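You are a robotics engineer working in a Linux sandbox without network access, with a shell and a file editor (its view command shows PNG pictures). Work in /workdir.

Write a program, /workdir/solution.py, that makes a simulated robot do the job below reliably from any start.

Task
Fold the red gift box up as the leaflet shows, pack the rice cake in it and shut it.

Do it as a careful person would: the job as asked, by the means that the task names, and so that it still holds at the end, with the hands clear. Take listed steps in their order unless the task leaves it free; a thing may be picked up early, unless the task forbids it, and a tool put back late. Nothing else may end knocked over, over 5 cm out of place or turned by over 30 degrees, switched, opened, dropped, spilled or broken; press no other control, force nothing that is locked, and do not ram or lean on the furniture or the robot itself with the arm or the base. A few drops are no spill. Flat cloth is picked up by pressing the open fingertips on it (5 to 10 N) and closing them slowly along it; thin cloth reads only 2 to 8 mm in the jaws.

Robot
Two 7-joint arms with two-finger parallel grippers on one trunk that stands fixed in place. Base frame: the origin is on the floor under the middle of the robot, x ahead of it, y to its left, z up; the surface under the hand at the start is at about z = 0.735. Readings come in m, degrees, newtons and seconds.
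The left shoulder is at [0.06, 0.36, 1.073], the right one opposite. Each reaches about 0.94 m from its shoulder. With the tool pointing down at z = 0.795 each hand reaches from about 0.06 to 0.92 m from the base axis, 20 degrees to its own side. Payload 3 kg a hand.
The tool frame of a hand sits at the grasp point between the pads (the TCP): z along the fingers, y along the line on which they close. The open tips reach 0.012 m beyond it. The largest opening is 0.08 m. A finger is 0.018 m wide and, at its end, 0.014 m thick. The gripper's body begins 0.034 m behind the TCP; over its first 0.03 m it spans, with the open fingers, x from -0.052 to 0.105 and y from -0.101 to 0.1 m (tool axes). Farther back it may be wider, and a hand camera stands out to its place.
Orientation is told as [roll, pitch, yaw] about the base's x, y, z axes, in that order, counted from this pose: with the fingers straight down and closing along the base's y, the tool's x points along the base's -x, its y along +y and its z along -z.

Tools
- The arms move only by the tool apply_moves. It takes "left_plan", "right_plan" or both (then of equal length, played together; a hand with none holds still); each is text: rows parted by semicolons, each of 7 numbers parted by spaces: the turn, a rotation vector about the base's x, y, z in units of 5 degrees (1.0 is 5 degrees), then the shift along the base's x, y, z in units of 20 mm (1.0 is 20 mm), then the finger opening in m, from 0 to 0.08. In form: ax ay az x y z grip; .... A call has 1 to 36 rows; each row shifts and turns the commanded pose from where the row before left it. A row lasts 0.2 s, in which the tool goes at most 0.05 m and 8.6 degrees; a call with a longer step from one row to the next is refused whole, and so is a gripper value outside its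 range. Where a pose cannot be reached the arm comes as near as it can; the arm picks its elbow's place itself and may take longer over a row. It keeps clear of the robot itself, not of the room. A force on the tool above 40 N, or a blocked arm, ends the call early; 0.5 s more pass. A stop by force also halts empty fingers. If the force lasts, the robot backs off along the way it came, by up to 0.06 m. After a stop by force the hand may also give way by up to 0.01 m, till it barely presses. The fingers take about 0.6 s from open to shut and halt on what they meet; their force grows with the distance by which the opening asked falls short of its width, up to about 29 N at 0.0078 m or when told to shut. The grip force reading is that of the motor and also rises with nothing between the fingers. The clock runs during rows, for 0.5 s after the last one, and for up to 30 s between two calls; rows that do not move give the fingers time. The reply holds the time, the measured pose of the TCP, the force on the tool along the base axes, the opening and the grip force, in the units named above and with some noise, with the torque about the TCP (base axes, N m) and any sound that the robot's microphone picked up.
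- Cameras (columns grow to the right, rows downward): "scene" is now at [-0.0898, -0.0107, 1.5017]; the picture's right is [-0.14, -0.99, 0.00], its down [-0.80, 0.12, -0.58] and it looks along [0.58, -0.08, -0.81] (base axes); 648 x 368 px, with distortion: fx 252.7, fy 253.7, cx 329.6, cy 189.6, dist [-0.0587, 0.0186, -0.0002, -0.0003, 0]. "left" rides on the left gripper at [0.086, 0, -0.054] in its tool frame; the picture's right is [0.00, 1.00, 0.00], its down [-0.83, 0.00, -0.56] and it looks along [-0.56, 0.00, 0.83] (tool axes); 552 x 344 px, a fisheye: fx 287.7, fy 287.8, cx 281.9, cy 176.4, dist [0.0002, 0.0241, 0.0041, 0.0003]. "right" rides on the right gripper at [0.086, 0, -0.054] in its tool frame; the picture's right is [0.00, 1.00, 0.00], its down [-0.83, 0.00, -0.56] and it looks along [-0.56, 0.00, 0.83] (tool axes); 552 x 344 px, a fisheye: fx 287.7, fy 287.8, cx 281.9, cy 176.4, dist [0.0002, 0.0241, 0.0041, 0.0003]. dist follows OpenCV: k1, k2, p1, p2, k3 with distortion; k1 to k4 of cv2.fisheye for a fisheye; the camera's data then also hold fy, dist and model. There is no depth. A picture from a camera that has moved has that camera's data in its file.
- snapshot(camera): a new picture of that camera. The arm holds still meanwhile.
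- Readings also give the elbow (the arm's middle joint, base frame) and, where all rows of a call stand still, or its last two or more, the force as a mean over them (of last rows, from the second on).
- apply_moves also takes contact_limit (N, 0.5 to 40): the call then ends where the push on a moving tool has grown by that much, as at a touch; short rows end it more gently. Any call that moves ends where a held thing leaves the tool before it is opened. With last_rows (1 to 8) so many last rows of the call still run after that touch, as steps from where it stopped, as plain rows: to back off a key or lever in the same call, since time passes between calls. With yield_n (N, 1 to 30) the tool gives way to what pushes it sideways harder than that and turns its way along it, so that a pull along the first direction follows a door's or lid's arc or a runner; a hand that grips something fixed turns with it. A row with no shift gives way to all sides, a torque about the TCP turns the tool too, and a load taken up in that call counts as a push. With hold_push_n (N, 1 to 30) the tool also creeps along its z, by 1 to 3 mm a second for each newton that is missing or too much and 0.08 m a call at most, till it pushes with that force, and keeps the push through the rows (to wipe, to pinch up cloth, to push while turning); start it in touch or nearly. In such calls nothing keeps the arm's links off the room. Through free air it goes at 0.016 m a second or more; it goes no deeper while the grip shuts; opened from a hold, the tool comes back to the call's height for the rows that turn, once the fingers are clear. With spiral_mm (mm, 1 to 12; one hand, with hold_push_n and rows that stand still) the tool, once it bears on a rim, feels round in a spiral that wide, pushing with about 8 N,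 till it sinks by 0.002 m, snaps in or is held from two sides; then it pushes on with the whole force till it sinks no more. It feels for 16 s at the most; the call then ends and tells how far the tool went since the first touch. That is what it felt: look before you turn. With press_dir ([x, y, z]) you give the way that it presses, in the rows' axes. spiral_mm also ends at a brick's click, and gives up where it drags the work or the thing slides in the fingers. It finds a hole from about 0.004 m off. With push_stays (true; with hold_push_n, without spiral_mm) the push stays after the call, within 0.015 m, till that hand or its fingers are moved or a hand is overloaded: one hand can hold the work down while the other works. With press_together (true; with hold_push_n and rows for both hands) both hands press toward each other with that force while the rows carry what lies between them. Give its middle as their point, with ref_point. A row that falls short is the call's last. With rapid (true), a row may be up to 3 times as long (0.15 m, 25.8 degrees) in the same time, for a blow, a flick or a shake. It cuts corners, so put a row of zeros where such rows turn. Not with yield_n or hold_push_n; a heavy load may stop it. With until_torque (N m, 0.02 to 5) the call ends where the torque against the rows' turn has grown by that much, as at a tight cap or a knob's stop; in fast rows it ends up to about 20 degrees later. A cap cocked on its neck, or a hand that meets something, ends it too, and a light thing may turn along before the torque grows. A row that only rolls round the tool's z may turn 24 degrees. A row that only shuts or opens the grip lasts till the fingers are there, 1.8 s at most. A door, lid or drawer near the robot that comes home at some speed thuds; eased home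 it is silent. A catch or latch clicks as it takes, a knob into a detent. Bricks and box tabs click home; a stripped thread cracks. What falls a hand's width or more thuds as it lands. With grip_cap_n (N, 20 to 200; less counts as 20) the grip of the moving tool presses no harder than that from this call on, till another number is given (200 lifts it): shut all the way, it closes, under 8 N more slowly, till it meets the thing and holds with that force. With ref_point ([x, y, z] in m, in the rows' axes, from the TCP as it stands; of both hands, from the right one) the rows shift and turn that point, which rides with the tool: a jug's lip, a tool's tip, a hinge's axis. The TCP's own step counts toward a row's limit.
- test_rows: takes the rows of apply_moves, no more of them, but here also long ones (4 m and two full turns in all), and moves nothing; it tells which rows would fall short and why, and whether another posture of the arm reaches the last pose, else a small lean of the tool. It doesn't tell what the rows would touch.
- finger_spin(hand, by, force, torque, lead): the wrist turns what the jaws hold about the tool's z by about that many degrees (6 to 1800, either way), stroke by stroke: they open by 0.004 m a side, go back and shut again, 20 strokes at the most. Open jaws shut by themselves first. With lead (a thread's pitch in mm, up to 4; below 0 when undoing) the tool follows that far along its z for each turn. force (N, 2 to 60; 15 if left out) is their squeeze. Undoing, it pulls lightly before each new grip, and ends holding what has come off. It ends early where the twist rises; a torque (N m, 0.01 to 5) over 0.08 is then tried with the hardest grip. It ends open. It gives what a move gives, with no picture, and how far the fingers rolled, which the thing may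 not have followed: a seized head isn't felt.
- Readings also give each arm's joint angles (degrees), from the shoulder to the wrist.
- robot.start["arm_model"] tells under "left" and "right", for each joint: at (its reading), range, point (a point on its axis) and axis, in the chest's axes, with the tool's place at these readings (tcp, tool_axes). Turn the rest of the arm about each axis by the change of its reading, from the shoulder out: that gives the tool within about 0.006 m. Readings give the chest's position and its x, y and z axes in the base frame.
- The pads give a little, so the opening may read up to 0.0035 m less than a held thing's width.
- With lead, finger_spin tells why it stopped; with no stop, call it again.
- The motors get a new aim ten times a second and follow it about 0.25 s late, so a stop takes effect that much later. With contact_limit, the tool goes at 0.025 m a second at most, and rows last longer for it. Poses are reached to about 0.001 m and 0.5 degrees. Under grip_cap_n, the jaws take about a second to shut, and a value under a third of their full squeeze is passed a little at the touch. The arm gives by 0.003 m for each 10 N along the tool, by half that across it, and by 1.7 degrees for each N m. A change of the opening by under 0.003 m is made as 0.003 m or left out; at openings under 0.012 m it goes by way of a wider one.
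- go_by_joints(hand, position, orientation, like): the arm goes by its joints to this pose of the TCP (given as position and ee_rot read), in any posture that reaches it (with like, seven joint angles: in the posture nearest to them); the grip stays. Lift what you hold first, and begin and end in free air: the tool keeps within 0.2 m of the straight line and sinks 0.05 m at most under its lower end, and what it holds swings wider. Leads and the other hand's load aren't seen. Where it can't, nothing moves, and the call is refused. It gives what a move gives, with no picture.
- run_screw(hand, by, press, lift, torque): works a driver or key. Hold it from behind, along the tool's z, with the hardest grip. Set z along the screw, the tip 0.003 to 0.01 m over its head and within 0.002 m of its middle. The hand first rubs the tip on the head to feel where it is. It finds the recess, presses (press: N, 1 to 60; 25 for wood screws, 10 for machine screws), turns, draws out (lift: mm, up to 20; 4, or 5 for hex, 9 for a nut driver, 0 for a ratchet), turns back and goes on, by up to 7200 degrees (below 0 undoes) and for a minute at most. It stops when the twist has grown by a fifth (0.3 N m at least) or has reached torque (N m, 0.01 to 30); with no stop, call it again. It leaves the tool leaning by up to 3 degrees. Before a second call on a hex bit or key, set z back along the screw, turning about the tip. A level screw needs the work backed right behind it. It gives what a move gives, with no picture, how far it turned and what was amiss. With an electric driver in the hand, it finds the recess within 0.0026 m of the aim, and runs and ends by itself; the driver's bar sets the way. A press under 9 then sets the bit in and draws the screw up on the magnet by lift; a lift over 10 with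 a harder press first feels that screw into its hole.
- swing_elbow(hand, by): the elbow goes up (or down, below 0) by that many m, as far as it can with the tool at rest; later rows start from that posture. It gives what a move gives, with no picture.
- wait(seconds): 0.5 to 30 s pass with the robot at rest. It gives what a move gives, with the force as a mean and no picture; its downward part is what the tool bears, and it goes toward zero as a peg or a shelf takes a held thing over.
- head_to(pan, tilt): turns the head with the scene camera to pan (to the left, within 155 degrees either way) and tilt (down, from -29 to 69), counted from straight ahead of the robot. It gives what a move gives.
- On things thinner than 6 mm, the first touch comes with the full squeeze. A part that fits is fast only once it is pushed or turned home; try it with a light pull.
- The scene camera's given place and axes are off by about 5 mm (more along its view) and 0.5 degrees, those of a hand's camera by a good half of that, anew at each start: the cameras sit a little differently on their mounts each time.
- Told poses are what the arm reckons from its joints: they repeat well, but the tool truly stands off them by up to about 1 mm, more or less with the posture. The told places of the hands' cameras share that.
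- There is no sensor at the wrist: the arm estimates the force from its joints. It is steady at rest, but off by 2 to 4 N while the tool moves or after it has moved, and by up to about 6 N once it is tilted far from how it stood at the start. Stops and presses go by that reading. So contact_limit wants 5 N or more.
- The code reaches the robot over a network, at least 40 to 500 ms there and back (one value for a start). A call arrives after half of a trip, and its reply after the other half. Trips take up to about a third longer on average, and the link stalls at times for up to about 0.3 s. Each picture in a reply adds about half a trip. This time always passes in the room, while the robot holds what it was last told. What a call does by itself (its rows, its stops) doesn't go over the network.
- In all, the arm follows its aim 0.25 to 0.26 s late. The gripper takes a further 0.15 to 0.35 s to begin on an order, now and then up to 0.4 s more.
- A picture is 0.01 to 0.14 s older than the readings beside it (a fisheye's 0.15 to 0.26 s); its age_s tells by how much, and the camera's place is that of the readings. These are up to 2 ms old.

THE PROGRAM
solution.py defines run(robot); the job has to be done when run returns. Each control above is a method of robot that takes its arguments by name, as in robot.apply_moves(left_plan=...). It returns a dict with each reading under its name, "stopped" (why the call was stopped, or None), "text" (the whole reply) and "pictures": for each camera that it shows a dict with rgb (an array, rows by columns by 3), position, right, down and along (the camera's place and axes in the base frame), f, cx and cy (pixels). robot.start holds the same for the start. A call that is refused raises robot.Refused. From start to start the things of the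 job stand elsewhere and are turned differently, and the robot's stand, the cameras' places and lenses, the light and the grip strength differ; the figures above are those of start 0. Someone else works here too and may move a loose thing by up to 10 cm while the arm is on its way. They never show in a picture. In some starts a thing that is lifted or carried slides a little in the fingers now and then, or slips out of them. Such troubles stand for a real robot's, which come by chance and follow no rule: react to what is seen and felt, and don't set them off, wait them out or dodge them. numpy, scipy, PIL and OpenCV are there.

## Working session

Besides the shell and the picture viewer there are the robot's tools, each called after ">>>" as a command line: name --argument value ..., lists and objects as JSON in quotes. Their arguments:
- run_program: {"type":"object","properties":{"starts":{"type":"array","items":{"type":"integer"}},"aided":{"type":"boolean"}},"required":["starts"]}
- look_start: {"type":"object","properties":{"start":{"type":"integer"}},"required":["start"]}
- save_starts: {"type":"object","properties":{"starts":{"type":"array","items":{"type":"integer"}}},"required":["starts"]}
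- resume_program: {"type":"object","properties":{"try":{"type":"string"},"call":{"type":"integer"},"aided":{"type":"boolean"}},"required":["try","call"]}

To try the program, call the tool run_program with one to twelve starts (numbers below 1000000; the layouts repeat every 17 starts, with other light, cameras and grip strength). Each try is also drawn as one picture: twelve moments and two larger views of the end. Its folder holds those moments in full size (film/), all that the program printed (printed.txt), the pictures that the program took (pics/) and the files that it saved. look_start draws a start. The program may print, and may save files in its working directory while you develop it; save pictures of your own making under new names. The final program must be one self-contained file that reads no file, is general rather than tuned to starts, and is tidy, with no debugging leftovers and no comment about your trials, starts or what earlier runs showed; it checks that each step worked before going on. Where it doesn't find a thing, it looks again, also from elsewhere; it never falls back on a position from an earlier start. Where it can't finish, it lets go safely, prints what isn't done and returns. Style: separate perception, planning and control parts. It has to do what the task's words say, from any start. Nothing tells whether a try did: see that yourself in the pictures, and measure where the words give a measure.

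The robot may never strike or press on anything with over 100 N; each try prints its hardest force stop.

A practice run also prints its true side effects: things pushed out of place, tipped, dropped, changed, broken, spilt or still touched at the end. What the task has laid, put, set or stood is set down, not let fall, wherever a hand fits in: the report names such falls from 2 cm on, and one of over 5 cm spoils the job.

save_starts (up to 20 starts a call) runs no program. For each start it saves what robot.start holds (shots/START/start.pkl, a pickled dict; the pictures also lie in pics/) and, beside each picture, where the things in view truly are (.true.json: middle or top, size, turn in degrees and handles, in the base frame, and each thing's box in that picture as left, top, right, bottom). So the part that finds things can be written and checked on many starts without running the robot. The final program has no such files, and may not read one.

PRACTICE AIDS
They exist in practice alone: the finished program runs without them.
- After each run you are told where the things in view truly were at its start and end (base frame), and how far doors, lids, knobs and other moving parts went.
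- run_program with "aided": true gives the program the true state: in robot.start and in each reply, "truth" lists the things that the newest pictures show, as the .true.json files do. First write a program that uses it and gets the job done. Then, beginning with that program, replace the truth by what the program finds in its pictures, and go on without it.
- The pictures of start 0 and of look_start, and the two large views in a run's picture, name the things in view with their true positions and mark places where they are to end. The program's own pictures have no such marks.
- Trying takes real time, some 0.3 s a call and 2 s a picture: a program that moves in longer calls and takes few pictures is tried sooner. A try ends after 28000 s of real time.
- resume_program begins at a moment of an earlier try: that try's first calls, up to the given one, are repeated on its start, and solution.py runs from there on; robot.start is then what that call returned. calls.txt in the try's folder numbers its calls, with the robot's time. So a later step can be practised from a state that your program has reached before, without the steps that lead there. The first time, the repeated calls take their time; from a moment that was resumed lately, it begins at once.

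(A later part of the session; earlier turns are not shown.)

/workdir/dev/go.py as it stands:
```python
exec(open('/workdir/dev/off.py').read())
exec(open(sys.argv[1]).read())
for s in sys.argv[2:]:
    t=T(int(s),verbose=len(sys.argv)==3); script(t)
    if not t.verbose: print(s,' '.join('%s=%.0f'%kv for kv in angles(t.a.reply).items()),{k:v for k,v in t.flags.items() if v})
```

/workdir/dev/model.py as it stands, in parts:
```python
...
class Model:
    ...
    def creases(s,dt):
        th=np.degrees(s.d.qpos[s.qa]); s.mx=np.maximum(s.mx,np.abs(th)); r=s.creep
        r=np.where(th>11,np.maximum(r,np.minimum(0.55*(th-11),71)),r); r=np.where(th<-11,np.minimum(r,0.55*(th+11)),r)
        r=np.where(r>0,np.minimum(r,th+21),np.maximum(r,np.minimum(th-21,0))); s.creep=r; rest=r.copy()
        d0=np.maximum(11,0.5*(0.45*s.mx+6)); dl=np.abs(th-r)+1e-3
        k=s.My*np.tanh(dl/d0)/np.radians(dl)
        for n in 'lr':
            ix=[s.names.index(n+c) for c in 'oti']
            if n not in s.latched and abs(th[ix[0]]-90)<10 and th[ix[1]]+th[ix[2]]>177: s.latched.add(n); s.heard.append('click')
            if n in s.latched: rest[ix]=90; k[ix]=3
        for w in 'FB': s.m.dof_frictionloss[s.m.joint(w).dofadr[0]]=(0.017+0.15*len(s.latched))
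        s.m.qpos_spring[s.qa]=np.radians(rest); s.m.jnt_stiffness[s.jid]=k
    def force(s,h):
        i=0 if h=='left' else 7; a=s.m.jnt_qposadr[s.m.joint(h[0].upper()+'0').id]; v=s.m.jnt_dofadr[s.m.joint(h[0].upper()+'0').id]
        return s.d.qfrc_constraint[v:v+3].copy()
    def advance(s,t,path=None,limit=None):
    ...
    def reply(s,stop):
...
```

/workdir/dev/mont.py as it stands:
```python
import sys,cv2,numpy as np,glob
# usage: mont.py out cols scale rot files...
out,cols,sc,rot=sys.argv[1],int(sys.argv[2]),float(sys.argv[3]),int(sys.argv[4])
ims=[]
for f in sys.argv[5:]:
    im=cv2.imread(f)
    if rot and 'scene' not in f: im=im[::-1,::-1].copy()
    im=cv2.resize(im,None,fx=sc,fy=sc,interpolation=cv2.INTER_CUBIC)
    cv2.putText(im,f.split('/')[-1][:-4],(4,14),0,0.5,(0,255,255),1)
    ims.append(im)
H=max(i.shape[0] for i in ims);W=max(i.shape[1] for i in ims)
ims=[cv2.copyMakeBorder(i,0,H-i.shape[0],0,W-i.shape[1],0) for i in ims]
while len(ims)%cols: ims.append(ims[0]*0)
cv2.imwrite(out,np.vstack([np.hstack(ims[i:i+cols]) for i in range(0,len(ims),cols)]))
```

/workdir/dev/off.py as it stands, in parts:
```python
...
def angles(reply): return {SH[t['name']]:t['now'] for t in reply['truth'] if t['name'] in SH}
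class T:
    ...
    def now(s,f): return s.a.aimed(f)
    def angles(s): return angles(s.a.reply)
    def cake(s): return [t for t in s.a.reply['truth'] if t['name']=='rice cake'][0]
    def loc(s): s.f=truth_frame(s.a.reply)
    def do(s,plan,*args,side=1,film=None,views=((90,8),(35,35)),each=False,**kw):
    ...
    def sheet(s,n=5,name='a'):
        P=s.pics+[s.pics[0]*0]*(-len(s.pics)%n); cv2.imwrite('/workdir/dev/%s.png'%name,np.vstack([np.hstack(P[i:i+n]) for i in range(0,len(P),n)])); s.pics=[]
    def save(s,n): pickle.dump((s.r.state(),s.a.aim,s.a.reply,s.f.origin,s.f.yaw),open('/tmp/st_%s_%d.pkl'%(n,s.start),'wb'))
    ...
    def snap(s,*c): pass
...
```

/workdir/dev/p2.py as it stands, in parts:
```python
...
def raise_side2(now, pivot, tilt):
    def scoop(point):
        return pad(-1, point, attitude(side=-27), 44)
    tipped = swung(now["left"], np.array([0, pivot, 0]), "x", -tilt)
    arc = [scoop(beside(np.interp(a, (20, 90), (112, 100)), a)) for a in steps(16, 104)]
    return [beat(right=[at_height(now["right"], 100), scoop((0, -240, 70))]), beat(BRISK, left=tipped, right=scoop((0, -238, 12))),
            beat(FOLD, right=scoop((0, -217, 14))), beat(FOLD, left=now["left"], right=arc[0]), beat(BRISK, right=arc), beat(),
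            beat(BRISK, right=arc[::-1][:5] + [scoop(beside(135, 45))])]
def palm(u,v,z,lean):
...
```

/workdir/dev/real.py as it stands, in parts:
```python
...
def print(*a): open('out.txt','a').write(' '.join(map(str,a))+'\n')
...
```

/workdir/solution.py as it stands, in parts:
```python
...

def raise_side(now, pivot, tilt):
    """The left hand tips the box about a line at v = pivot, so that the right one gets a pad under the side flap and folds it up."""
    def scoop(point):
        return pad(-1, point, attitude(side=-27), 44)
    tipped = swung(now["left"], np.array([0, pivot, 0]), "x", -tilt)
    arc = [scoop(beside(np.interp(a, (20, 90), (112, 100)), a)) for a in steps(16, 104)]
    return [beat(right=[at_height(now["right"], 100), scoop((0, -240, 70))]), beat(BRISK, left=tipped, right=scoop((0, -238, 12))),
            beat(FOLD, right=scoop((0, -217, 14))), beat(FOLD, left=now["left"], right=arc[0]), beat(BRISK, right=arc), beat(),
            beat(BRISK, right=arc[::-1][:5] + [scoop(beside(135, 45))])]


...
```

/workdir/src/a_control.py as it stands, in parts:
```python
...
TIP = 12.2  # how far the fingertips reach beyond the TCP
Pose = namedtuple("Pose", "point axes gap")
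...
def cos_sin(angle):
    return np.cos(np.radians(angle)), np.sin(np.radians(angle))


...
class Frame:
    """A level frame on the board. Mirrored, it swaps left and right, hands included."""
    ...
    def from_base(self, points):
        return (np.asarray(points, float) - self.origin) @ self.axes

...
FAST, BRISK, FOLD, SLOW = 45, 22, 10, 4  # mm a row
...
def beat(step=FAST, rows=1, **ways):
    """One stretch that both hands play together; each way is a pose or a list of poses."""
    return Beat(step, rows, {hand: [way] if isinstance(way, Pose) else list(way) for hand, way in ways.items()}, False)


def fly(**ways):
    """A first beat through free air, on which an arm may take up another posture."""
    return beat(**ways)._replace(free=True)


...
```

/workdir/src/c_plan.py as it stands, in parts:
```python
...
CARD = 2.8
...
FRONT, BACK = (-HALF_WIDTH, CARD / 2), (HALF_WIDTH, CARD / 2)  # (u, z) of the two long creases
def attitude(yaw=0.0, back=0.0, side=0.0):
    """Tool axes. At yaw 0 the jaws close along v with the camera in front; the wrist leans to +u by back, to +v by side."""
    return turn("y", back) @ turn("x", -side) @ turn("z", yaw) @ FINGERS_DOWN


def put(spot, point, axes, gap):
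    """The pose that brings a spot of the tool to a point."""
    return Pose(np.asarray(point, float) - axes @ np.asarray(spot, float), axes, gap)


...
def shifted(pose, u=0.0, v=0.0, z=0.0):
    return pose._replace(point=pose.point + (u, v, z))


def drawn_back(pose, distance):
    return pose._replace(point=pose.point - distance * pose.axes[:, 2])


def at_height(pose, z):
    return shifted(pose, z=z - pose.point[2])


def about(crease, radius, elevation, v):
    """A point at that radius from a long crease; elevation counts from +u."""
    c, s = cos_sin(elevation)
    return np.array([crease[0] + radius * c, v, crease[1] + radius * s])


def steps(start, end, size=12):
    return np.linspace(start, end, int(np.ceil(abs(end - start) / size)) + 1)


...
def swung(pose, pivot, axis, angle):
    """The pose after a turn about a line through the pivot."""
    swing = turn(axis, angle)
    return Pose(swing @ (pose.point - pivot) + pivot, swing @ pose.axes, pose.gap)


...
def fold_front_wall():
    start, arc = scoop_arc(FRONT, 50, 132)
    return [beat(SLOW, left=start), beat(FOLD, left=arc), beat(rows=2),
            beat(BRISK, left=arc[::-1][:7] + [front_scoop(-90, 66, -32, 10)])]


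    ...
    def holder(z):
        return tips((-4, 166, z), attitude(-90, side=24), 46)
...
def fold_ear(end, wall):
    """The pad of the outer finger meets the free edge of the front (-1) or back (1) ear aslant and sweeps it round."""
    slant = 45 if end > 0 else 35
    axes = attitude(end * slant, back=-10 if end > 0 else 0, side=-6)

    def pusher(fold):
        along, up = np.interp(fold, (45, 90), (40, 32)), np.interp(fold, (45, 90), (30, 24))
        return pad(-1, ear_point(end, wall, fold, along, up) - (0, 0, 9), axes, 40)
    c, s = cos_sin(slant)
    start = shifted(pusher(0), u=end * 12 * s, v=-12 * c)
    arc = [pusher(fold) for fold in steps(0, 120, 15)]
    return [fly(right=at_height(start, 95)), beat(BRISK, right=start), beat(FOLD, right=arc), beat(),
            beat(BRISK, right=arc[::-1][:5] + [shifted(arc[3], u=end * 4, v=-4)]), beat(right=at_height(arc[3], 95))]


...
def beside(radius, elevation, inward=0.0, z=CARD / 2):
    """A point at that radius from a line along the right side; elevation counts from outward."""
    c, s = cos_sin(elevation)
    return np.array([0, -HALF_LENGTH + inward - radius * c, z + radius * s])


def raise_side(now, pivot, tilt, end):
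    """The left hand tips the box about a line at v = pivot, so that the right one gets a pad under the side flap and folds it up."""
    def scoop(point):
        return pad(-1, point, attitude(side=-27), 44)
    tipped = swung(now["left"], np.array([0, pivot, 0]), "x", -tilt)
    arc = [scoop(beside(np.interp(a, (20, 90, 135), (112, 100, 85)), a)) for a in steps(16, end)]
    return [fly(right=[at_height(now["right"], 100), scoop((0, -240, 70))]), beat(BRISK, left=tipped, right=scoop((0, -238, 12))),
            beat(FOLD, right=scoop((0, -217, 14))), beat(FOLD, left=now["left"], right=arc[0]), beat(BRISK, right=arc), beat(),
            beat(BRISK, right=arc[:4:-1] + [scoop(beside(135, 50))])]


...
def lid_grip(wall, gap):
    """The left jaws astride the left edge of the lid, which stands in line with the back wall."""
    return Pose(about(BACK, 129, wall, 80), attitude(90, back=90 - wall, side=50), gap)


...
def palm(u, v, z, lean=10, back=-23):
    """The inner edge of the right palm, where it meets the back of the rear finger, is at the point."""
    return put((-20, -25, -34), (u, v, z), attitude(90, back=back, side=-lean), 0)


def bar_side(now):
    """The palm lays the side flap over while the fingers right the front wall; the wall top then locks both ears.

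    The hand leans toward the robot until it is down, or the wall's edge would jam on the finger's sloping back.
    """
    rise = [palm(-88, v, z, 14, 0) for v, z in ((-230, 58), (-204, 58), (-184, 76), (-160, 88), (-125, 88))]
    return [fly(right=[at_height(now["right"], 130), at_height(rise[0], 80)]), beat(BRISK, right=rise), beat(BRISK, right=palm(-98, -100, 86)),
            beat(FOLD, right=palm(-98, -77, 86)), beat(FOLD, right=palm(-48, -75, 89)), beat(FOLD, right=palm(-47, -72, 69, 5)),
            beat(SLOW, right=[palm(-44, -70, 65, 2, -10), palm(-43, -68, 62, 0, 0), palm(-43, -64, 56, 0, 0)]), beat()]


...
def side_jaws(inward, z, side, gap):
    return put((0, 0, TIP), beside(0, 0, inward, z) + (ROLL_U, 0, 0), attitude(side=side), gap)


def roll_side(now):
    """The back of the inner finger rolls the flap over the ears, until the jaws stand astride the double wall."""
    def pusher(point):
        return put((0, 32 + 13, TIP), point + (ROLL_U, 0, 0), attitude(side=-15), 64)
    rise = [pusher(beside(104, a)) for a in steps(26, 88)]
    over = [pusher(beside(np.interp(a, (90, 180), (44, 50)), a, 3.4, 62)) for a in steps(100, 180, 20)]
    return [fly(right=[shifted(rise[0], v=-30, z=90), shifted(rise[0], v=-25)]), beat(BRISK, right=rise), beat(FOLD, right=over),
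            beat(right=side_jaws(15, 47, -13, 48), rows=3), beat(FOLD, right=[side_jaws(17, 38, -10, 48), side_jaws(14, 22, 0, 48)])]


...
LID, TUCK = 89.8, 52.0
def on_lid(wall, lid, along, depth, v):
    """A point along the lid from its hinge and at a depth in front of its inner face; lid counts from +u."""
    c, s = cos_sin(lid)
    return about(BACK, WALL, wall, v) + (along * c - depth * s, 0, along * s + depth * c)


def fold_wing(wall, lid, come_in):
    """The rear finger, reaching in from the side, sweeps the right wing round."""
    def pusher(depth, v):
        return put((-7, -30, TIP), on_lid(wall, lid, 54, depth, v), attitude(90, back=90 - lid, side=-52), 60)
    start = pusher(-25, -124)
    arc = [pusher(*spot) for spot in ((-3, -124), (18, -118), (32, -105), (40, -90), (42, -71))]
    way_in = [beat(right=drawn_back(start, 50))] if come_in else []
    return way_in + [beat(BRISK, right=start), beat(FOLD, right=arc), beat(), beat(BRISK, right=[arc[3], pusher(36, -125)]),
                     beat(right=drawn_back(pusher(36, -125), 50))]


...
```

```bash
cd /workdir && ls runs/030_start2/pics | tr '\n' ' '; tail -3 runs/030_start2/out.txt | cut -c1-600; python3 - <<'E'
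import json
for l in open('/workdir/runs/030_start2/log.jsonl'):
    r=json.loads(l)
    if r['n']>=30 and 'truth' in r:
        T={t['name'].replace('red gift box ',''):t for t in r['truth']}
        print(r['n'],r['call'],r['time_s'],{k[:14]:T[k]['now'] for k in ('front wall','back wall','right outer wall','right back ear','right front ear','right wall top') if k in T}, T.get('red gift box',{}).get('tilt'))
E
```

```text
000_left.json 000_left.png 000_right.json 000_right.png 000_scene.json 000_scene.png 003_left.json 003_left.png 004_right.json 004_right.png 010_left.json 010_left.png 011_right.json 011_right.png 015_right.json 015_right.png 019_left.json 019_left.png 020_right.json 020_right.png 027_right.json 027_right.png 031_left.json 031_left.png 032_right.json 032_right.png 038_left.json 038_left.png 039_right.json 039_right.png 044_scene.json 044_scene.png 045_left.json 045_left.png 046_right.json 046_right.png 051_left.json 051_left.png 052_right.json 052_right.png 056_scene.json 056_scene.png 057_left.json 057_left.png 058_right.json 058_right.png 37 bar_side.7 t=118 d[17.  1.] y-2 t0 | F=76 B=91 lfe=90 lbe=90 lo=90 lt=71 li=19 rfe=68 rbe=63 ro=5 | l[-5.  9. 18.] g0 r[ 5. -3. -0.] g3 
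40 let_go_lid.1 t=122 d[ 0. -2.] y0 t0 | F=76 B=90 lfe=90 lbe=90 lo=90 lt=70 li=21 rfe=68 rbe=63 ro=5 | l[-0.  6. 14.] g0 r[-0.  0.  1.] g40 
41 roll_side.2 t=127 d[ 0. -2.] y0 t0 | F=76 B=90 lfe=90 lbe=90 lo=90 lt=73 li=18 rfe=68 rbe=64 ro=18 | l[-1.  2. 19.] g0 r[1. 1. 2.] g64 right hand out of reach, approached as far as the arm can: row 24 (row 24: the arm would meet the other arm; short by 0.007 m and 0.0 degrees) TROUBLE a hand fell short
30 apply_moves 100.0 {'back wall': 58.6, 'right back ear': 65.3, 'right wall top': 1.3} 0
31 apply_moves 102.2 {'back wall': 80.7, 'right outer wa': 28.0, 'right back ear': 65.6, 'right wall top': 1.3} 1Traceback (most recent call last):
  File "<stdin>", line 6, in <module>
KeyError: 'time_s'
```

```bash
cd /workdir && python3 dev/mont.py dev/a.png 2 1.3 0 runs/030_start2/pics/046_right.png runs/030_start2/pics/052_right.png runs/030_start2/pics/058_right.png runs/030_start2/pics/057_left.png; python3 - <<'E'
import json
for l in open('/workdir/runs/030_start2/log.jsonl'):
    r=json.loads(l)
    if r['n']>=31 and 'truth' in r:
        T={t['name'].replace('red gift box ',''):t for t in r['truth']}
        print(r['n'],r['call'],r.get('time_s'),{k[:14]:T[k]['now'] for k in ('front wall','back wall','right outer wall','right back ear','right front ear','right wall top') if k in T}, T.get('red gift box',{}).get('tilt'))
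print(T.get('right back ear'))
E
```

```text
31 apply_moves 102.2 {'back wall': 80.7, 'right outer wa': 28.0, 'right back ear': 65.6, 'right wall top': 1.3} 1
32 snapshot None {'back wall': 80.7, 'right outer wa': 28.0, 'right back ear': 65.6, 'right wall top': 1.3} 1
33 snapshot None {'back wall': 80.7, 'right outer wa': 28.0, 'right back ear': 65.6, 'right wall top': 1.3} 1
34 snapshot None {'back wall': 80.7, 'right outer wa': 28.0, 'right back ear': 65.7, 'right wall top': 1.3} 1
35 apply_moves 114.0 {'front wall': 77.1, 'back wall': 89.9, 'right back ear': 63.2, 'right front ea': 67.7} 0
36 apply_moves 115.4 {'front wall': 78.9, 'back wall': 90.1, 'right outer wa': 7.5, 'right back ear': 63.2, 'right front ea': 67.7} 0
37 apply_moves 117.8 {'front wall': 75.7, 'back wall': 91.3, 'right outer wa': 4.8, 'right back ear': 63.0, 'right front ea': 67.7} 0
38 snapshot None {'front wall': 75.7, 'back wall': 91.3, 'right outer wa': 4.8, 'right back ear': 63.0, 'right front ea': 67.7} 0
39 snapshot None {'front wall': 75.8, 'back wall': 91.3, 'right outer wa': 4.8, 'right back ear': 63.0, 'right front ea': 67.7} 0
40 apply_moves 121.5 {'front wall': 76.0, 'back wall': 90.1, 'right back ear': 63.1, 'right front ea': 67.7} 0
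41 apply_moves 127.2 {'front wall': 76.4, 'right outer wa': 17.8, 'right back ear': 63.5, 'right front ea': 67.7, 'right wall top': 1.2} 0
42 snapshot None {'front wall': 76.5, 'back wall': 78.4, 'right outer wa': 17.8, 'right back ear': 63.5, 'right front ea': 67.7, 'right wall top': 1.2} 0
43 snapshot None {'front wall': 76.5, 'right outer wa': 17.8, 'right back ear': 63.5, 'right front ea': 67.7, 'right wall top': 1.2} 0
44 snapshot None {'front wall': 76.5, 'right outer wa': 17.8, 'right back ear': 63.5, 'right front ea': 67.7, 'right wall top': 1.2} 0
{'name': 'red gift box right back ear', 'centre': [0.466, -0.132, 0.777], 'handles': [[0.452, -0.137, 0.775]], 'moves': 'turns', 'axis': [-0.2, 0.01, -0.98], 'pivot': [0.484, -0.124, 0.775], 'now': 63.5, 'shut_open': [90.0, 0.0]}
```

View /workdir/dev/a.png

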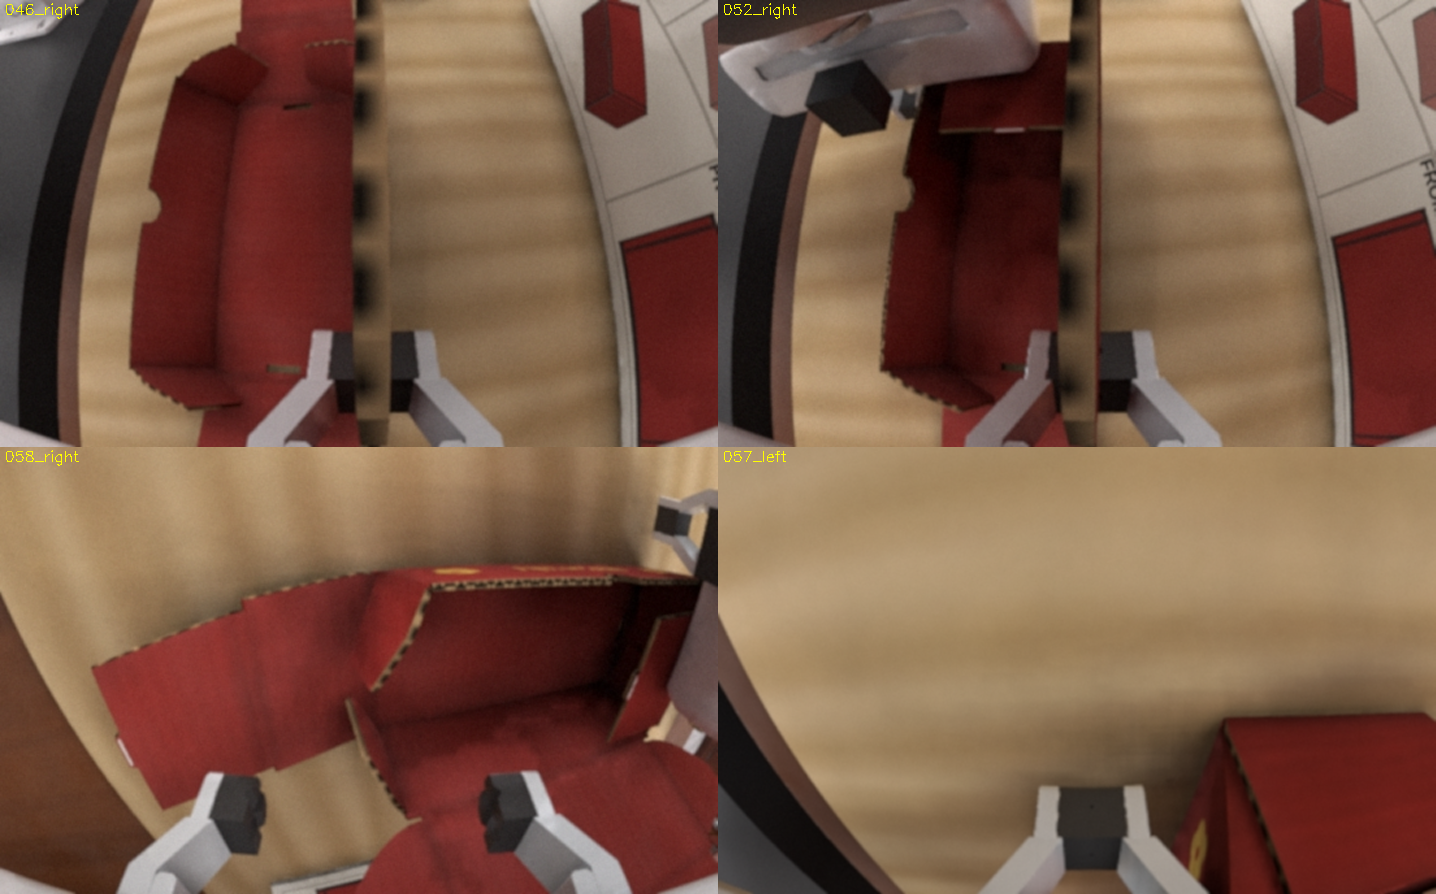

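```bash
cd /workdir
python3 - <<'E'
s=open('/workdir/src/c_plan.py').read()
s=s.replace('''def raise_side(now, pivot, tilt, end):''','''def raise_side(now, pivot, tilt):''')
s=s.replace('''    arc = [scoop(beside(np.interp(a, (20, 90, 135), (112, 100, 85)), a)) for a in steps(16, end)]''','''    arc = [scoop(beside(np.interp(a, (20, 90), (112, 100)), a)) for a in steps(16, 106)]''')
s=s.replace('''beat(BRISK, right=arc[:4:-1] + [scoop(beside(135, 50))])]''','''beat(BRISK, right=arc[::-1][:5] + [scoop(beside(135, 45))])]''')
s=s.replace("steps(0, 120, 15)]\n    return [fly","steps(0, 130 if end > 0 else 122, 15)]\n    return [fly")
s=s.replace("for a in steps(26, 88)]","for a in steps(10, 88)]")
s=s.replace("palm(-44, -70, 65, 2, -10), palm(-43, -68, 62, 0, 0), palm(-43, -64, 56, 0, 0)","palm(-43, -70, 65, 2, -10), palm(-41, -68, 62, 0, 0), palm(-41, -64, 55, 0, 0)")
open('/workdir/src/c_plan.py','w').write(s)
E
cat > dev/r9.py <<'E'
def lid_back(now,wall,angle):
    return [beat(FOLD,left=[swung(now['left'],about(BACK,59,wall,0),'y',a) for a in steps(0,angle)[1:]])]
def go(*beats): 
    def go(): return list(beats)
    return go
def part1(t):
    t.do(slide_forward,40); t.loc(); t.snap('left','right')
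    t.do(ease_back_crease,later=fold_front_wall()); t.do(fold_front_wall); t.loc(); t.snap('left','right'); t.do(hold_side_flap); t.do(fold_back_wall); t.loc(); t.snap('right')
    t.do(take_front_wall,62,70); t.loc()
    t.do(carry,np.clip(450-t.f0.origin[0],-10,30)-t.f0.from_base(t.f.origin)[0],-30,0); t.loc(); t.snap('left','right'); t.save('walls')
    t.do(fold_ear,1,60); t.do(fold_ear,-1,62); t.do(raise_side,224,4); t.loc(); t.snap('right')
    t.do(take_lid,58,side=-1); t.do(let_go_front); t.loc(); t.snap('left','right'); t.save('lid')
    t.do(fold_ear,-1,62,side=-1); t.do(fold_ear,1,59,side=-1)
    t.do(set_gap,'left',30,side=-1); t.loc(); t.snap('left','right'); t.do(retake_lid,58,side=-1)
    t.do(raise_side,98,6.5,side=-1); t.save('flaps')
def part2(t):
    t.do(swing_lid,22,side=-1); t.loc(); t.snap(); t.save('swung')
    t.do(bar_side,side=-1,each=[5,6]); t.loc(); t.snap('left','right')
    t.do(let_go_lid,side=-1); t.snap('right')
    t.do(roll_side,each=[1,2,3]); t.do(latch_side); t.do(leave_side); t.snap('right')
    t.do(take_lid,80,side=-1); t.do(lift_bar,side=-1); t.loc(); t.snap('left','right'); t.save('half')
    t.do(roll_side,side=-1,each=[3]); t.do(latch_side,side=-1); t.loc(); t.snap(); t.save('body')
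def script(t): part1(t); part2(t)
E
(python3 dev/go.py dev/r9.py 1 > /tmp/a.txt &  MUC=0.45 python3 dev/go.py dev/r9.py 2 > /tmp/b.txt; wait); tail -24 /tmp/a.txt; tail -17 /tmp/b.txt
```

```text
raise_side t=68 d[-0.  1.] y-0.1 t0 | ro=44 rt=7 | Rtip-/ri=4
take_lid t=73 d[0. 0.] y0.1 t0 | B=59 | Lid/Rtip+=26 Lid/Rtip-=27 Rtip+/rw=6 Rtip-/rw=6
let_go_front t=76 d[0. 0.] y0.0 t6 | F=64 B=64 | 
fold_ear t=86 d[-3. -2.] y0.7 t8 | Lid=2 lfe=62 | HOPl=1 Ltip+/lfe=4 Ltip-/lfe=1
fold_ear t=96 d[-3. -2.] y0.7 t7 | lbe=72 | F/Lbody=1 HOPl=1 Lbody/lw=2 Ltip+/lbe=11
set_gap t=97 d[-3. -2.] y0.8 t1 |  | 
retake_lid t=99 d[ 0. -0.] y0.0 t6 |  | 
raise_side t=106 d[-2. -2.] y0.5 t7 | lo=44 lt=6 | Ltip+/li=3 Ltip-/li=1
swing_lid t=108 d[-5. -0.] y-0.0 t1 | B=75 Lid=4 rbe=69 | 
bar_side.0 t=115 d[11. -0.] y-1.5 t0 | F=79 B=81 Lid=-0 lfe=89 lbe=89 lo=90 lt=20 li=10 rbe=74 ro=39 | F/Lshank+=5 F/Ltip+=5 Lbody/li=4
bar_side.5 t=116 d[11. -0.] y-1.5 t0 | F=80 lt=42 li=15 rfe=73 | Rtip+/rw=2
bar_side.6 t=118 d[12.  1.] y-1.8 t0 | lt=86 li=4 | Lbody/lt=10
let_go_lid t=120 d[ 1. -0.] y0.1 t0 | B=81 Lid=0 | 
roll_side.0 t=126 d[ 2. -1.] y0.3 t0 | B=77 rbe=69 ro=38 rt=9 ri=3 | HOPr=1 Rbody/ri=13
roll_side.1 t=128 d[ 3. -0.] y0.6 t0 | B=75 rfe=86 rbe=86 ro=79 rt=13 ri=9 | Rshank+/ri=2 Rtip+/ri=2
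roll_side.2 t=131 d[ 3. -0.] y0.9 t0 | B=73 lt=88 rfe=90 rbe=90 ro=90 rt=77 ri=18 | 
roll_side.3 t=133 d[ 4. -0.] y0.9 t0 | B=70 ro=88 rt=91 ri=50 | rfe/rt=16
latch_side t=136 d[ 4. -0.] y0.8 t0 | ri=91 | Rbody/rt=11 Rtip-/ro=6 rfe/rt=21
leave_side t=137 d[ 4. -0.] y0.8 t0 |  | F/Lshank+=1 rfe/rt=9
take_lid t=144 d[4. 2.] y1.4 t0 | B=66 | HOPr=1 Rtip+/rw=37 TROUBLE stopped in row 7: force on the tool passed its limit (right hand)
lift_bar t=147 d[-2. -4.] y4.2 t0 | lfe=71 lbe=72 lo=41 lt=43 li=3 | Rtip+/rw=3
roll_side.0 t=150 d[-0.  0.] y-0.0 t0 |  | Ltip+/board=58 TROUBLE stopped in row 15: force on the tool passed its limit (left hand)
roll_side.3 t=153 d[ 41. -97.] y28.8 t14 | lfe=63 lo=29 lt=92 li=18 | Lbody/li=4 Lid/Rtip+=5 Ltip-/li=2 Ltip-/lo=12 Rbody/T=17 Rbody/rw=1 Rtip+/rw=7
latch_side t=155 d[ 42. -95.] y28.0 t16 | F=68 lo=22 lt=88 li=25 | 
raise_side t=120 d[-2. -2.] y0.5 t7 | lo=44 lt=6 | Ltip+/li=3 Ltip-/li=1
swing_lid t=122 d[-4. -0.] y-0.0 t1 | B=75 Lid=4 rbe=70 | 
bar_side.0 t=129 d[11. -1.] y-1.1 t0 | F=80 B=82 Lid=-1 lfe=89 lbe=89 lo=90 lt=19 li=10 rfe=73 rbe=75 ro=40 | F/Lshank+=5 F/Ltip+=5 Lbody/li=3
bar_side.5 t=130 d[11. -1.] y-1.2 t0 | lt=41 li=14 | 
bar_side.6 t=132 d[11. -1.] y-1.2 t0 | lt=86 li=3 | Lbody/lt=10
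let_go_lid t=134 d[ 1. -0.] y0.2 t0 | B=80 Lid=0 rbe=74 | 
roll_side.0 t=140 d[ 2. -1.] y0.3 t0 | B=77 rfe=73 rbe=70 ro=37 rt=9 ri=3 | HOPr=1 Rbody/ri=12 lbe/lt=9
roll_side.1 t=142 d[ 3. -1.] y0.5 t0 | rfe=87 rbe=86 ro=81 rt=13 ri=6 | Rshank+/ri=7 Rtip+/ri=2
roll_side.2 t=145 d[ 3. -0.] y0.8 t0 | rfe=90 rbe=90 ro=90 rt=78 ri=17 | 
roll_side.3 t=147 d[ 3. -0.] y0.8 t0 | B=68 ro=88 rt=91 ri=49 | rfe/rt=10
latch_side t=150 d[ 4. -0.] y0.7 t0 | ri=91 | Rbody/rt=6 Rtip-/ro=7
leave_side t=151 d[ 4. -0.] y0.7 t0 |  | 
take_lid t=158 d[4. 2.] y1.3 t0 | B=65 | HOPr=1 Rtip+/rw=39 TROUBLE stopped in row 7: force on the tool passed its limit (right hand)
lift_bar t=161 d[ 0. -1.] y2.9 t0 | lfe=73 lbe=72 lo=42 lt=44 li=2 | Rtip+/rw=3
roll_side.0 t=164 d[-0.  0.] y-0.0 t0 | F=77 lfe=71 | Ltip+/board=45 Rtip+/rw=1 TROUBLE stopped in row 15: force on the tool passed its limit (left hand)
roll_side.3 t=167 d[  32. -100.] y20.3 t4 | lfe=63 lo=21 lt=97 li=14 | Lbody/li=5 Ltip-/li=4 Ltip-/lo=3 Ltip-/lt=2 Rbody/T=3 Rbody/rw=1
latch_side t=169 d[  32. -100.] y20.0 t5 | F=73 lo=12 lt=92 li=22 | 
```

```bash
cd /workdir && python3 - <<'E'
s=open('/workdir/src/c_plan.py').read()
s=s.replace("for a in steps(10, 88)]","for a in steps(22, 88)]")
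s=s.replace("beat(FOLD, right=palm(-48, -75, 89)), beat(FOLD, right=palm(-47, -72, 69, 5)),","beat(FOLD, right=palm(-44, -75, 89)), beat(FOLD, right=palm(-42, -72, 69, 5)),")
s=s.replace("palm(-43, -70, 65, 2, -10), palm(-41, -68, 62, 0, 0), palm(-41, -64, 55, 0, 0)","palm(-37, -70, 65, 2, -10), palm(-35, -68, 62, 0, 0), palm(-35, -64, 55, 0, 0)")
open('/workdir/src/c_plan.py','w').write(s)
s=open('/workdir/dev/r9.py').read()
s=s.replace("t.do(take_lid,58,side=-1);","B=t.angles()['B']+2; t.do(take_lid,B,side=-1,later=[beat(left=lid_grip(85,0))]);").replace("t.do(retake_lid,58,side=-1)","t.do(retake_lid,B,side=-1)").replace("t.do(swing_lid,22,side=-1)","t.do(swing_lid,80-t.angles()['B'],side=-1)").replace("t.do(take_lid,80,side=-1)","t.do(take_lid,t.angles()['B'],side=-1)")
s=s.replace("t.do(fold_ear,1,60); t.do(fold_ear,-1,62)","A=t.angles(); t.do(fold_ear,1,A['B']+3); t.do(fold_ear,-1,A['F'])").replace("t.do(fold_ear,1,59,side=-1)","t.do(fold_ear,1,B+1,side=-1)")
open('/workdir/dev/r9.py','w').write(s)
E
(python3 dev/go.py dev/r9.py 1 > /tmp/a.txt &  MUC=0.45 python3 dev/go.py dev/r9.py 2 > /tmp/b.txt; wait); tail -27 /tmp/a.txt; tail -16 /tmp/b.txt
```

```text
carry t=49 d[ 68. -30.] y-0.0 t0 |  | 
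fold_ear t=55 d[0. 1.] y0.3 t0 | rbe=68 | Rblack/rw=1 Rbody/rw=2 Rtip-/rbe=6
fold_ear t=61 d[-0.  1.] y-0.0 t0 | rfe=72 | Rtip-/rfe=4
raise_side t=68 d[-0.  1.] y-0.1 t0 | ro=44 rt=7 | Rtip-/ri=4
take_lid t=73 d[-0.  0.] y0.0 t0 | B=66 | Lid/Rtip+=26 Lid/Rtip-=26 Rtip+/rw=6 Rtip-/rw=6
let_go_front t=76 d[-0.  0.] y-0.0 t0 | F=64 | 
fold_ear t=86 d[-1. -1.] y0.3 t0 | lfe=69 | HOPl=1 Ltip+/lfe=4
fold_ear t=96 d[-2. -1.] y0.4 t0 | lbe=72 | HOPl=1 Lblack/lw=2 Lbody/lw=7 Ltip+/lbe=6
set_gap t=97 d[-1. -1.] y0.4 t0 |  | 
retake_lid t=99 d[-0.  0.] y-0.1 t0 |  | 
raise_side t=106 d[-1. -0.] y0.1 t0 | lo=44 lt=7 | Ltip+/li=3
swing_lid t=107 d[-5. -0.] y-0.0 t1 | B=75 Lid=5 rbe=69 ro=42 | 
bar_side.0 t=114 d[13. -0.] y-1.8 t0 | F=81 B=82 Lid=-0 lfe=90 lbe=90 lo=90 lt=19 li=10 rbe=73 ro=36 | F/Lshank+=5 F/Ltip+=6 Lbody/li=4
bar_side.5 t=116 d[13.  0.] y-1.9 t0 | F=83 lt=44 li=16 rfe=74 | Rtip+/rw=1
bar_side.6 t=118 d[14.  1.] y-2.2 t0 | lo=91 lt=86 li=4 | Lbody/lt=10
let_go_lid t=119 d[ 1. -0.] y0.3 t0 | B=81 Lid=0 ro=39 | 
roll_side.0 t=123 d[ 2. -1.] y0.5 t0 | B=78 rbe=72 ro=41 | 
roll_side.1 t=125 d[ 3. -1.] y0.7 t0 | rfe=87 rbe=86 ro=81 rt=13 ri=6 | Rshank+/ri=2 Rtip+/ri=1
roll_side.2 t=128 d[ 4. -0.] y1.0 t0 | rfe=90 rbe=90 ro=90 rt=77 ri=17 | rbe/rt=7
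roll_side.3 t=130 d[ 4. -0.] y1.0 t0 | ro=87 rt=85 ri=56 | 
latch_side t=132 d[ 4. -1.] y0.9 t0 | B=74 lt=89 ro=90 rt=90 ri=91 | Rbody/rt=6 Rtip-/ro=8 rbe/ro=8 rbe/rt=48
leave_side t=134 d[ 5. -1.] y0.9 t0 |  | rbe/rt=7
take_lid t=141 d[ 3. -2.] y-0.3 t1 | lo=85 lt=91 | HOPr=1 Lid/Rtip+=31 Lid/Rtip-=28 Rtip+/rw=2 Rtip-/rw=3
lift_bar t=144 d[-2. -1.] y0.3 t1 | F=79 B=71 lfe=73 lbe=72 lo=42 lt=44 li=3 | 
roll_side.0 t=151 d[-0.  0.] y0.1 t1 | F=76 lfe=87 lbe=86 lo=82 lt=87 li=15 | Lid/Rtip+=26 Ltip-/li=3 rfe/rt=15
roll_side.3 t=153 d[-1.  0.] y-0.1 t1 | lbe=88 lo=87 lt=85 li=58 | lfe/li=10
latch_side t=155 d[-1. -0.] y-0.1 t1 | F=73 lo=90 lt=90 li=90 | Lbody/lt=13 Ltip+/lo=7 lfe/lt=7
swing_lid t=121 d[-5. -0.] y-0.0 t1 | B=75 Lid=4 rbe=70 | 
bar_side.0 t=129 d[13. -1.] y-1.4 t0 | F=82 B=83 Lid=-1 lfe=90 lbe=90 lo=90 lt=19 li=10 rfe=75 rbe=76 ro=38 | F/Lshank+=5 F/Ltip+=6 Lbody/li=4
bar_side.5 t=130 d[13. -0.] y-1.5 t0 | lt=42 li=14 rfe=77 | Rtip+/rw=2
bar_side.6 t=132 d[13. -0.] y-1.5 t0 | F=86 lt=86 li=3 rfe=79 | Lbody/lt=10
let_go_lid t=133 d[ 1. -0.] y0.2 t0 | B=80 Lid=0 rbe=74 | 
roll_side.0 t=140 d[ 2. -1.] y0.4 t0 | B=77 rbe=71 ro=42 | HOPr=1 lbe/lt=10
roll_side.1 t=142 d[ 3. -1.] y0.6 t0 | rfe=88 rbe=86 ro=81 rt=13 ri=6 | Rshank+/ri=3 Rtip+/ri=1
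roll_side.2 t=145 d[ 4. -0.] y0.9 t0 | rfe=90 rbe=90 ro=90 rt=77 ri=17 | rbe/rt=7
roll_side.3 t=147 d[ 4. -0.] y0.9 t0 | B=71 lt=90 li=3 ro=88 rt=95 ri=45 | rfe/rt=7
latch_side t=149 d[ 4. -1.] y0.8 t0 | ro=90 rt=90 ri=90 | Rbody/rt=6 Rtip-/ro=8
leave_side t=151 d[ 5. -1.] y0.8 t0 |  | 
take_lid t=158 d[ 4. -2.] y0.1 t1 | B=71 Lid=-1 lo=83 lt=93 li=4 | HOPr=1 Lid/Rtip+=31 Lid/Rtip-=29 Rtip+/rw=3 Rtip-/rw=2
lift_bar t=161 d[ 0. -2.] y0.3 t1 | F=79 B=69 Lid=0 lfe=74 lbe=72 lo=42 lt=45 li=2 | rfe/rt=7
roll_side.0 t=167 d[-1. -1.] y0.4 t1 | F=76 lfe=86 lbe=85 lo=81 lt=88 li=15 | Ltip-/li=3 rfe/rt=15
roll_side.3 t=169 d[-1. -1.] y0.3 t1 | F=74 lfe=88 lbe=88 lo=87 li=53 | Ltip+/lo=3 lfe/li=10
latch_side t=172 d[-1. -0.] y0.1 t1 | F=70 lo=90 li=90 | Lbody/lt=5
```

```bash
cd /workdir
python3 - <<'E'
s=open('/workdir/src/c_plan.py').read()
i=s.index('def fold_wing(')
s=s[:i]+'''def set_lid(now, wall, lid, stages):
    """The left hand, which holds the lid, takes the back wall and the lid through the stages, each a pair of angles."""
    def moved(to_wall, to_lid):
        pose = swung(now["left"], on_lid(wall, lid, 0, 0, 0), "y", lid - to_lid)
        return shifted(pose, *(on_lid(to_wall, lid, 0, 0, 0) - on_lid(wall, lid, 0, 0, 0)))
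    stages = np.array([(wall, lid), *stages])
    return [beat(FOLD, left=[moved(*angles) for angles in np.linspace(a, b, 6)[1:]]) for a, b in zip(stages, stages[1:])]


CAKE_GRIP_HEIGHT, CAKE_TILT = 6, 20


def take_cake(gap):
    """In a frame at the middle of the cake, with v along it."""
    def jaws(z, gap):
        return Pose(np.array([0, 0, z], float), attitude(-90), gap)
    return [fly(left=jaws(110, 72)), beat(BRISK, left=jaws(CAKE_GRIP_HEIGHT, 72)), beat(left=jaws(CAKE_GRIP_HEIGHT, gap)), beat(rows=3),
            beat(FOLD, left=jaws(30, gap)), beat(BRISK, left=jaws(120, gap))]


def lay_cake(gap):
    """The hand leans toward the robot to pass under the lid, and goes down until its palm is just over the front wall."""
    low = Pose(np.array([0, 0, 46.0]), attitude(-90, back=-CAKE_TILT), gap)
    return [beat(30, left=shifted(low, u=-15, z=85)), beat(BRISK, left=shifted(low, z=40)), beat(FOLD, left=low), beat(left=low._replace(gap=52)),
            beat(BRISK, left=shifted(low._replace(gap=52), u=-8, z=60))]


def fold_wing(now, wall, lid):
    """The rear finger, reaching in from the side, sweeps the right wing round."""
    def pusher(depth, v):
        return put((-7, -30, TIP), on_lid(wall, lid, 54, depth, v), attitude(90, back=90 - lid, side=-52), 60)
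    start = pusher(-25, -124)
    arc = [pusher(*spot) for spot in ((-3, -124), (18, -118), (32, -105), (38, -88), (35, -72), (30, -58))]
    return [fly(right=[at_height(now["right"], 170), drawn_back(start, 50)]), beat(BRISK, right=start), beat(FOLD, right=arc), beat(),
            beat(BRISK, right=[arc[4], arc[3], pusher(36, -125)]), beat(right=drawn_back(pusher(36, -125), 50))]


def on_tuck(wall, lid, fold, radius, gap, v=15):
    """The tip of the left hand's front finger is on the outside of the tuck flap; the other finger is over the lid."""
    c, s = cos_sin(fold)
    point = on_lid(wall, lid, LID + radius * c + CARD / 2 * s, radius * s - CARD / 2 * c, v)
    behind = np.interp(lid + fold, (150, 190), (13, 0))
    return put((0, -gap / 2 - behind, TIP), point, attitude(-90), gap)


def fold_tuck(wall, lid):
    arc = [on_tuck(wall, lid, fold, 38, 76) for fold in steps(0, 130, 15)]
    start = shifted(arc[0], u=14)
    return [fly(left=[shifted(start, v=150, z=50), shifted(start, z=50)]), beat(BRISK, left=start), beat(FOLD, left=arc), beat(),
            beat(FOLD, left=on_tuck(wall, lid, 100, 38, 76))]


def lower_lid(start, end):
    return [beat(SLOW, left=[on_tuck(90, lid, 100, 38, 76) for lid in steps(start, end, 8)[1:]])]
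'''
open('/workdir/src/c_plan.py','w').write(s)
E
cat >> dev/r9.py <<'E'
def cake_frame(t):
    c=t.cake(); yaw=(c['yaw']-t.f.yaw)%180-90
    return Frame(np.array(c['centre'])*1000,t.f.yaw+yaw)
def part3(t,**k):
    t.do(set_gap,'right',0,side=-1); t.loc(); A=t.angles(); B=A['B']; L=B+A['Lid']
    t.do(set_lid,B,L,[(78,28),(78,57)],side=-1,each=True,**k)
    t.do(leave_side,side=-1); t.loc(); t.snap('right','left')
    f=t.f; t.f=cake_frame(t); t.do(take_cake,34.2); t.f=f; t.snap('left')
    t.do(lay_cake,34.2,each=[3,4],**k); t.snap('right','left'); t.loc(); t.save('cake')
def part4(t,**k):
    A=t.angles(); B=A['B']; L=B+A['Lid']
    t.do(set_lid,B,L,[(90,90)],side=-1); t.loc()
    t.do(fold_wing,90,90,side=-1,**k); t.do(fold_tuck,90,90,each=[4],**k); t.loc(); t.snap('right','left'); t.save('tuck')
    t.do(let_go_lid,side=-1); t.do(fold_wing,90,90,**k); t.loc(); t.snap('right','left'); t.save('wings')
    for a in (90,105,120): t.do(lower_lid,a,a+15,**k)
def fake(t,F=80,B=80):
    r=t.r
    for n,a in dict(F=F,B=B,lfe=90,lbe=90,rfe=90,rbe=90,lo=90,lt=90,li=90,ro=90,rt=90,ri=90).items():
        i=r.names.index(n); r.d.qpos[r.qa[i]]=np.radians(a); r.mx[i]=130; r.creep[i]=58
    r.latched={'l','r'}; r.advance(0.3); t.a.reply=r.reply(None)
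E
cat > dev/x.py <<'E'
exec(open('dev/r9.py').read())
def script(t):
    t.r.d.qpos[0]+=0.03; fake(t); t.loc()
    t.do(take_lid,80,side=-1)
    t.do(go(fly(right=side_jaws(3.4,100,0,30)),beat(BRISK,right=side_jaws(3.4,17,0,30))),side=-1); t.save('body')
    part3(t,film=1); part4(t,film=1); t.sheet(6)
E
python3 dev/go.py dev/x.py 1
```

```text
take_lid t=8 d[-2. -0.] y-0.0 t0 | F=78 B=78 Lid=2 | HOPr=1 Lid/Rtip+=26 Lid/Rtip-=26 Rtip+/rw=6 Rtip-/rw=6 lbe/lt=9 lfe/lt=9 rbe/rt=9 rfe/rt=9
go t=15 d[-2. -0.] y-0.0 t0 |  | HOPl=1
set_gap t=16 d[-2. -1.] y0.0 t0 |  | Ltip+/lo=33 Ltip-/li=31 lbe/li=7 lfe/li=6
set_lid.0 t=18 d[-1. -0.] y-0.2 t1 | Lid=-46 | 
set_lid.1 t=20 d[-1. -0.] y-0.2 t0 | Lid=-19 | 
leave_side t=21 d[-2.  0.] y-0.1 t0 | li=90 | 
take_cake t=29 d[ 117. -313.] y39.5 t1 | F=66 B=73 Lid=-17 | Ltip+/core=13 Ltip-/core=14
lay_cake.0 t=34 d[-4.  0.] y-0.0 t1 | F=64 | F/Lbody=1
lay_cake.3 t=35 d[-4.  0.] y-0.1 t1 |  | Ltip+/core=2 Ltip-/core=2 cake/floor=4
lay_cake.4 t=36 d[-4.  0.] y-0.1 t1 |  | cake/floor=1
set_lid t=38 d[-13.  12.] y-10.2 t2 | B=74 Lid=2 T=-14 | Lbody/T=9 Lid/Rtip+=44
fold_wing t=49 d[ -0. -12.] y10.0 t2 | F=60 Lid=15 T=-2 lw=72 | HOPl=1 Lid/Rtip+=38 Ltip+/T=8 Ltip+/lw=7
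fold_tuck.0 t=55 d[ -7. -14.] y9.8 t1 | B=69 Lid=23 T=107 | !Lblack/Rcam=5 Lid/Rtip+=31 Lid/Rtip-=39 Ltip-/T=25 Rshank-/T=38 cake/floor=1
fold_tuck.4 t=56 d[ -6. -15.] y10.6 t1 | B=71 Lid=20 T=92 | !Lblack/Rcam=10 Ltip-/T=18
let_go_lid t=58 d[-1.  2.] y-0.7 t0 | T=90 | !Lblack/Rcam=10 Ltip-/T=6 Rshank-/T=2 core/floor=12
fold_wing t=68 d[-5.  5.] y-4.1 t0 | rw=71 | 
lower_lid t=71 d[-5. -6.] y1.1 t0 | Lid=17 T=55 | Lbody/T=4 Lid/Ltip+=4 core/floor=20 lt/lw=11 rt/rw=11
lower_lid t=73 d[-5. -6.] y1.2 t0 | Lid=28 T=61 | cake/floor=1
lower_lid t=76 d[-9. -6.] y1.2 t0 | T=71 | Lid/Ltip+=27 lt/lw=35 rt/rw=35 TROUBLE stopped in row 7: force on the tool passed its limit (left hand)
```

```bash
cd /workdir && python3 - <<'E'
s=open('dev/model.py').read()
s=s.replace("""        for w in 'FB': s.m.dof_frictionloss[s.m.joint(w).dofadr[0]]=(0.017+0.15*len(s.latched))""","""        for w in 'FB':
            j=s.m.joint(w); s.m.dof_frictionloss[j.dofadr[0]]=(0.017+0.15*len(s.latched)); a=th[s.names.index(w)]
            lock=any(th[s.names.index(n+'o')]>85 and th[s.names.index(n+'t')]>70 for n in 'lr')
            s.m.jnt_range[j.id,0]=np.radians(78 if lock and a>75.5 else -140)""")
open('dev/model.py','w').write(s)
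s=open('src/c_plan.py').read()
s=s.replace("about(BACK, 129, wall, 80)","about(BACK, 114, wall, 80)").replace("gap, v=15):","gap, v=30):")
s=s.replace("beat(BRISK, left=shifted(low._replace(gap=52), u=-8, z=60))]","beat(BRISK, left=shifted(low._replace(gap=52), u=-8, z=60)), beat(left=shifted(low._replace(gap=60), u=-20, v=190, z=130))]")
open('src/c_plan.py','w').write(s)
E
sed -i 's/(78,28),(78,57)/(78,31),(78,58)/' dev/r9.py; python3 dev/go.py dev/x.py 1 | tail -14
```

```text
leave_side t=21 d[-2.  2.] y-0.5 t1 |  | Lbody/lt=2
take_cake t=29 d[ 113. -308.] y39.1 t2 |  | Ltip+/core=13 Ltip-/core=14 lfe/lt=12
lay_cake.0 t=33 d[-1.  2.] y-0.6 t2 |  | F/Lbody=4
lay_cake.3 t=34 d[-1.  2.] y-0.2 t0 |  | F/Lshank-=2 Ltip+/core=2 Ltip-/core=2 cake/floor=11
lay_cake.4 t=37 d[-1.  2.] y-0.3 t2 | Lid=-19 | 
set_lid t=39 d[-8.  0.] y0.1 t0 | Lid=10 | cake/floor=1
fold_wing t=45 d[-1. -2.] y1.3 t0 | B=80 Lid=8 lw=71 | !q2l=1 Ltip+/lw=5
fold_tuck.0 t=51 d[-5. -3.] y3.3 t0 | T=122 rw=2 | Ltip-/T=7
fold_tuck.4 t=52 d[-5. -3.] y3.3 t0 | T=96 | cake/floor=1
let_go_lid t=54 d[-0.  0.] y0.0 t0 | rw=0 | cake/floor=1
fold_wing t=64 d[-3.  2.] y-2.3 t0 | Lid=4 T=99 rw=72 | HOPr=1 Rtip-/rw=6
lower_lid t=67 d[-0. -0.] y0.0 t0 | Lid=23 T=92 | cake/floor=1
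lower_lid t=69 d[-0. -0.] y0.0 t0 | Lid=15 T=69 | Lbody/T=2 Lid/Ltip+=2 lt/lw=11 rt/rw=9
lower_lid t=71 d[-0. -0.] y0.0 t0 | Lid=27 lw=75 rw=75 | Lid/Ltip+=15 cake/floor=1
```

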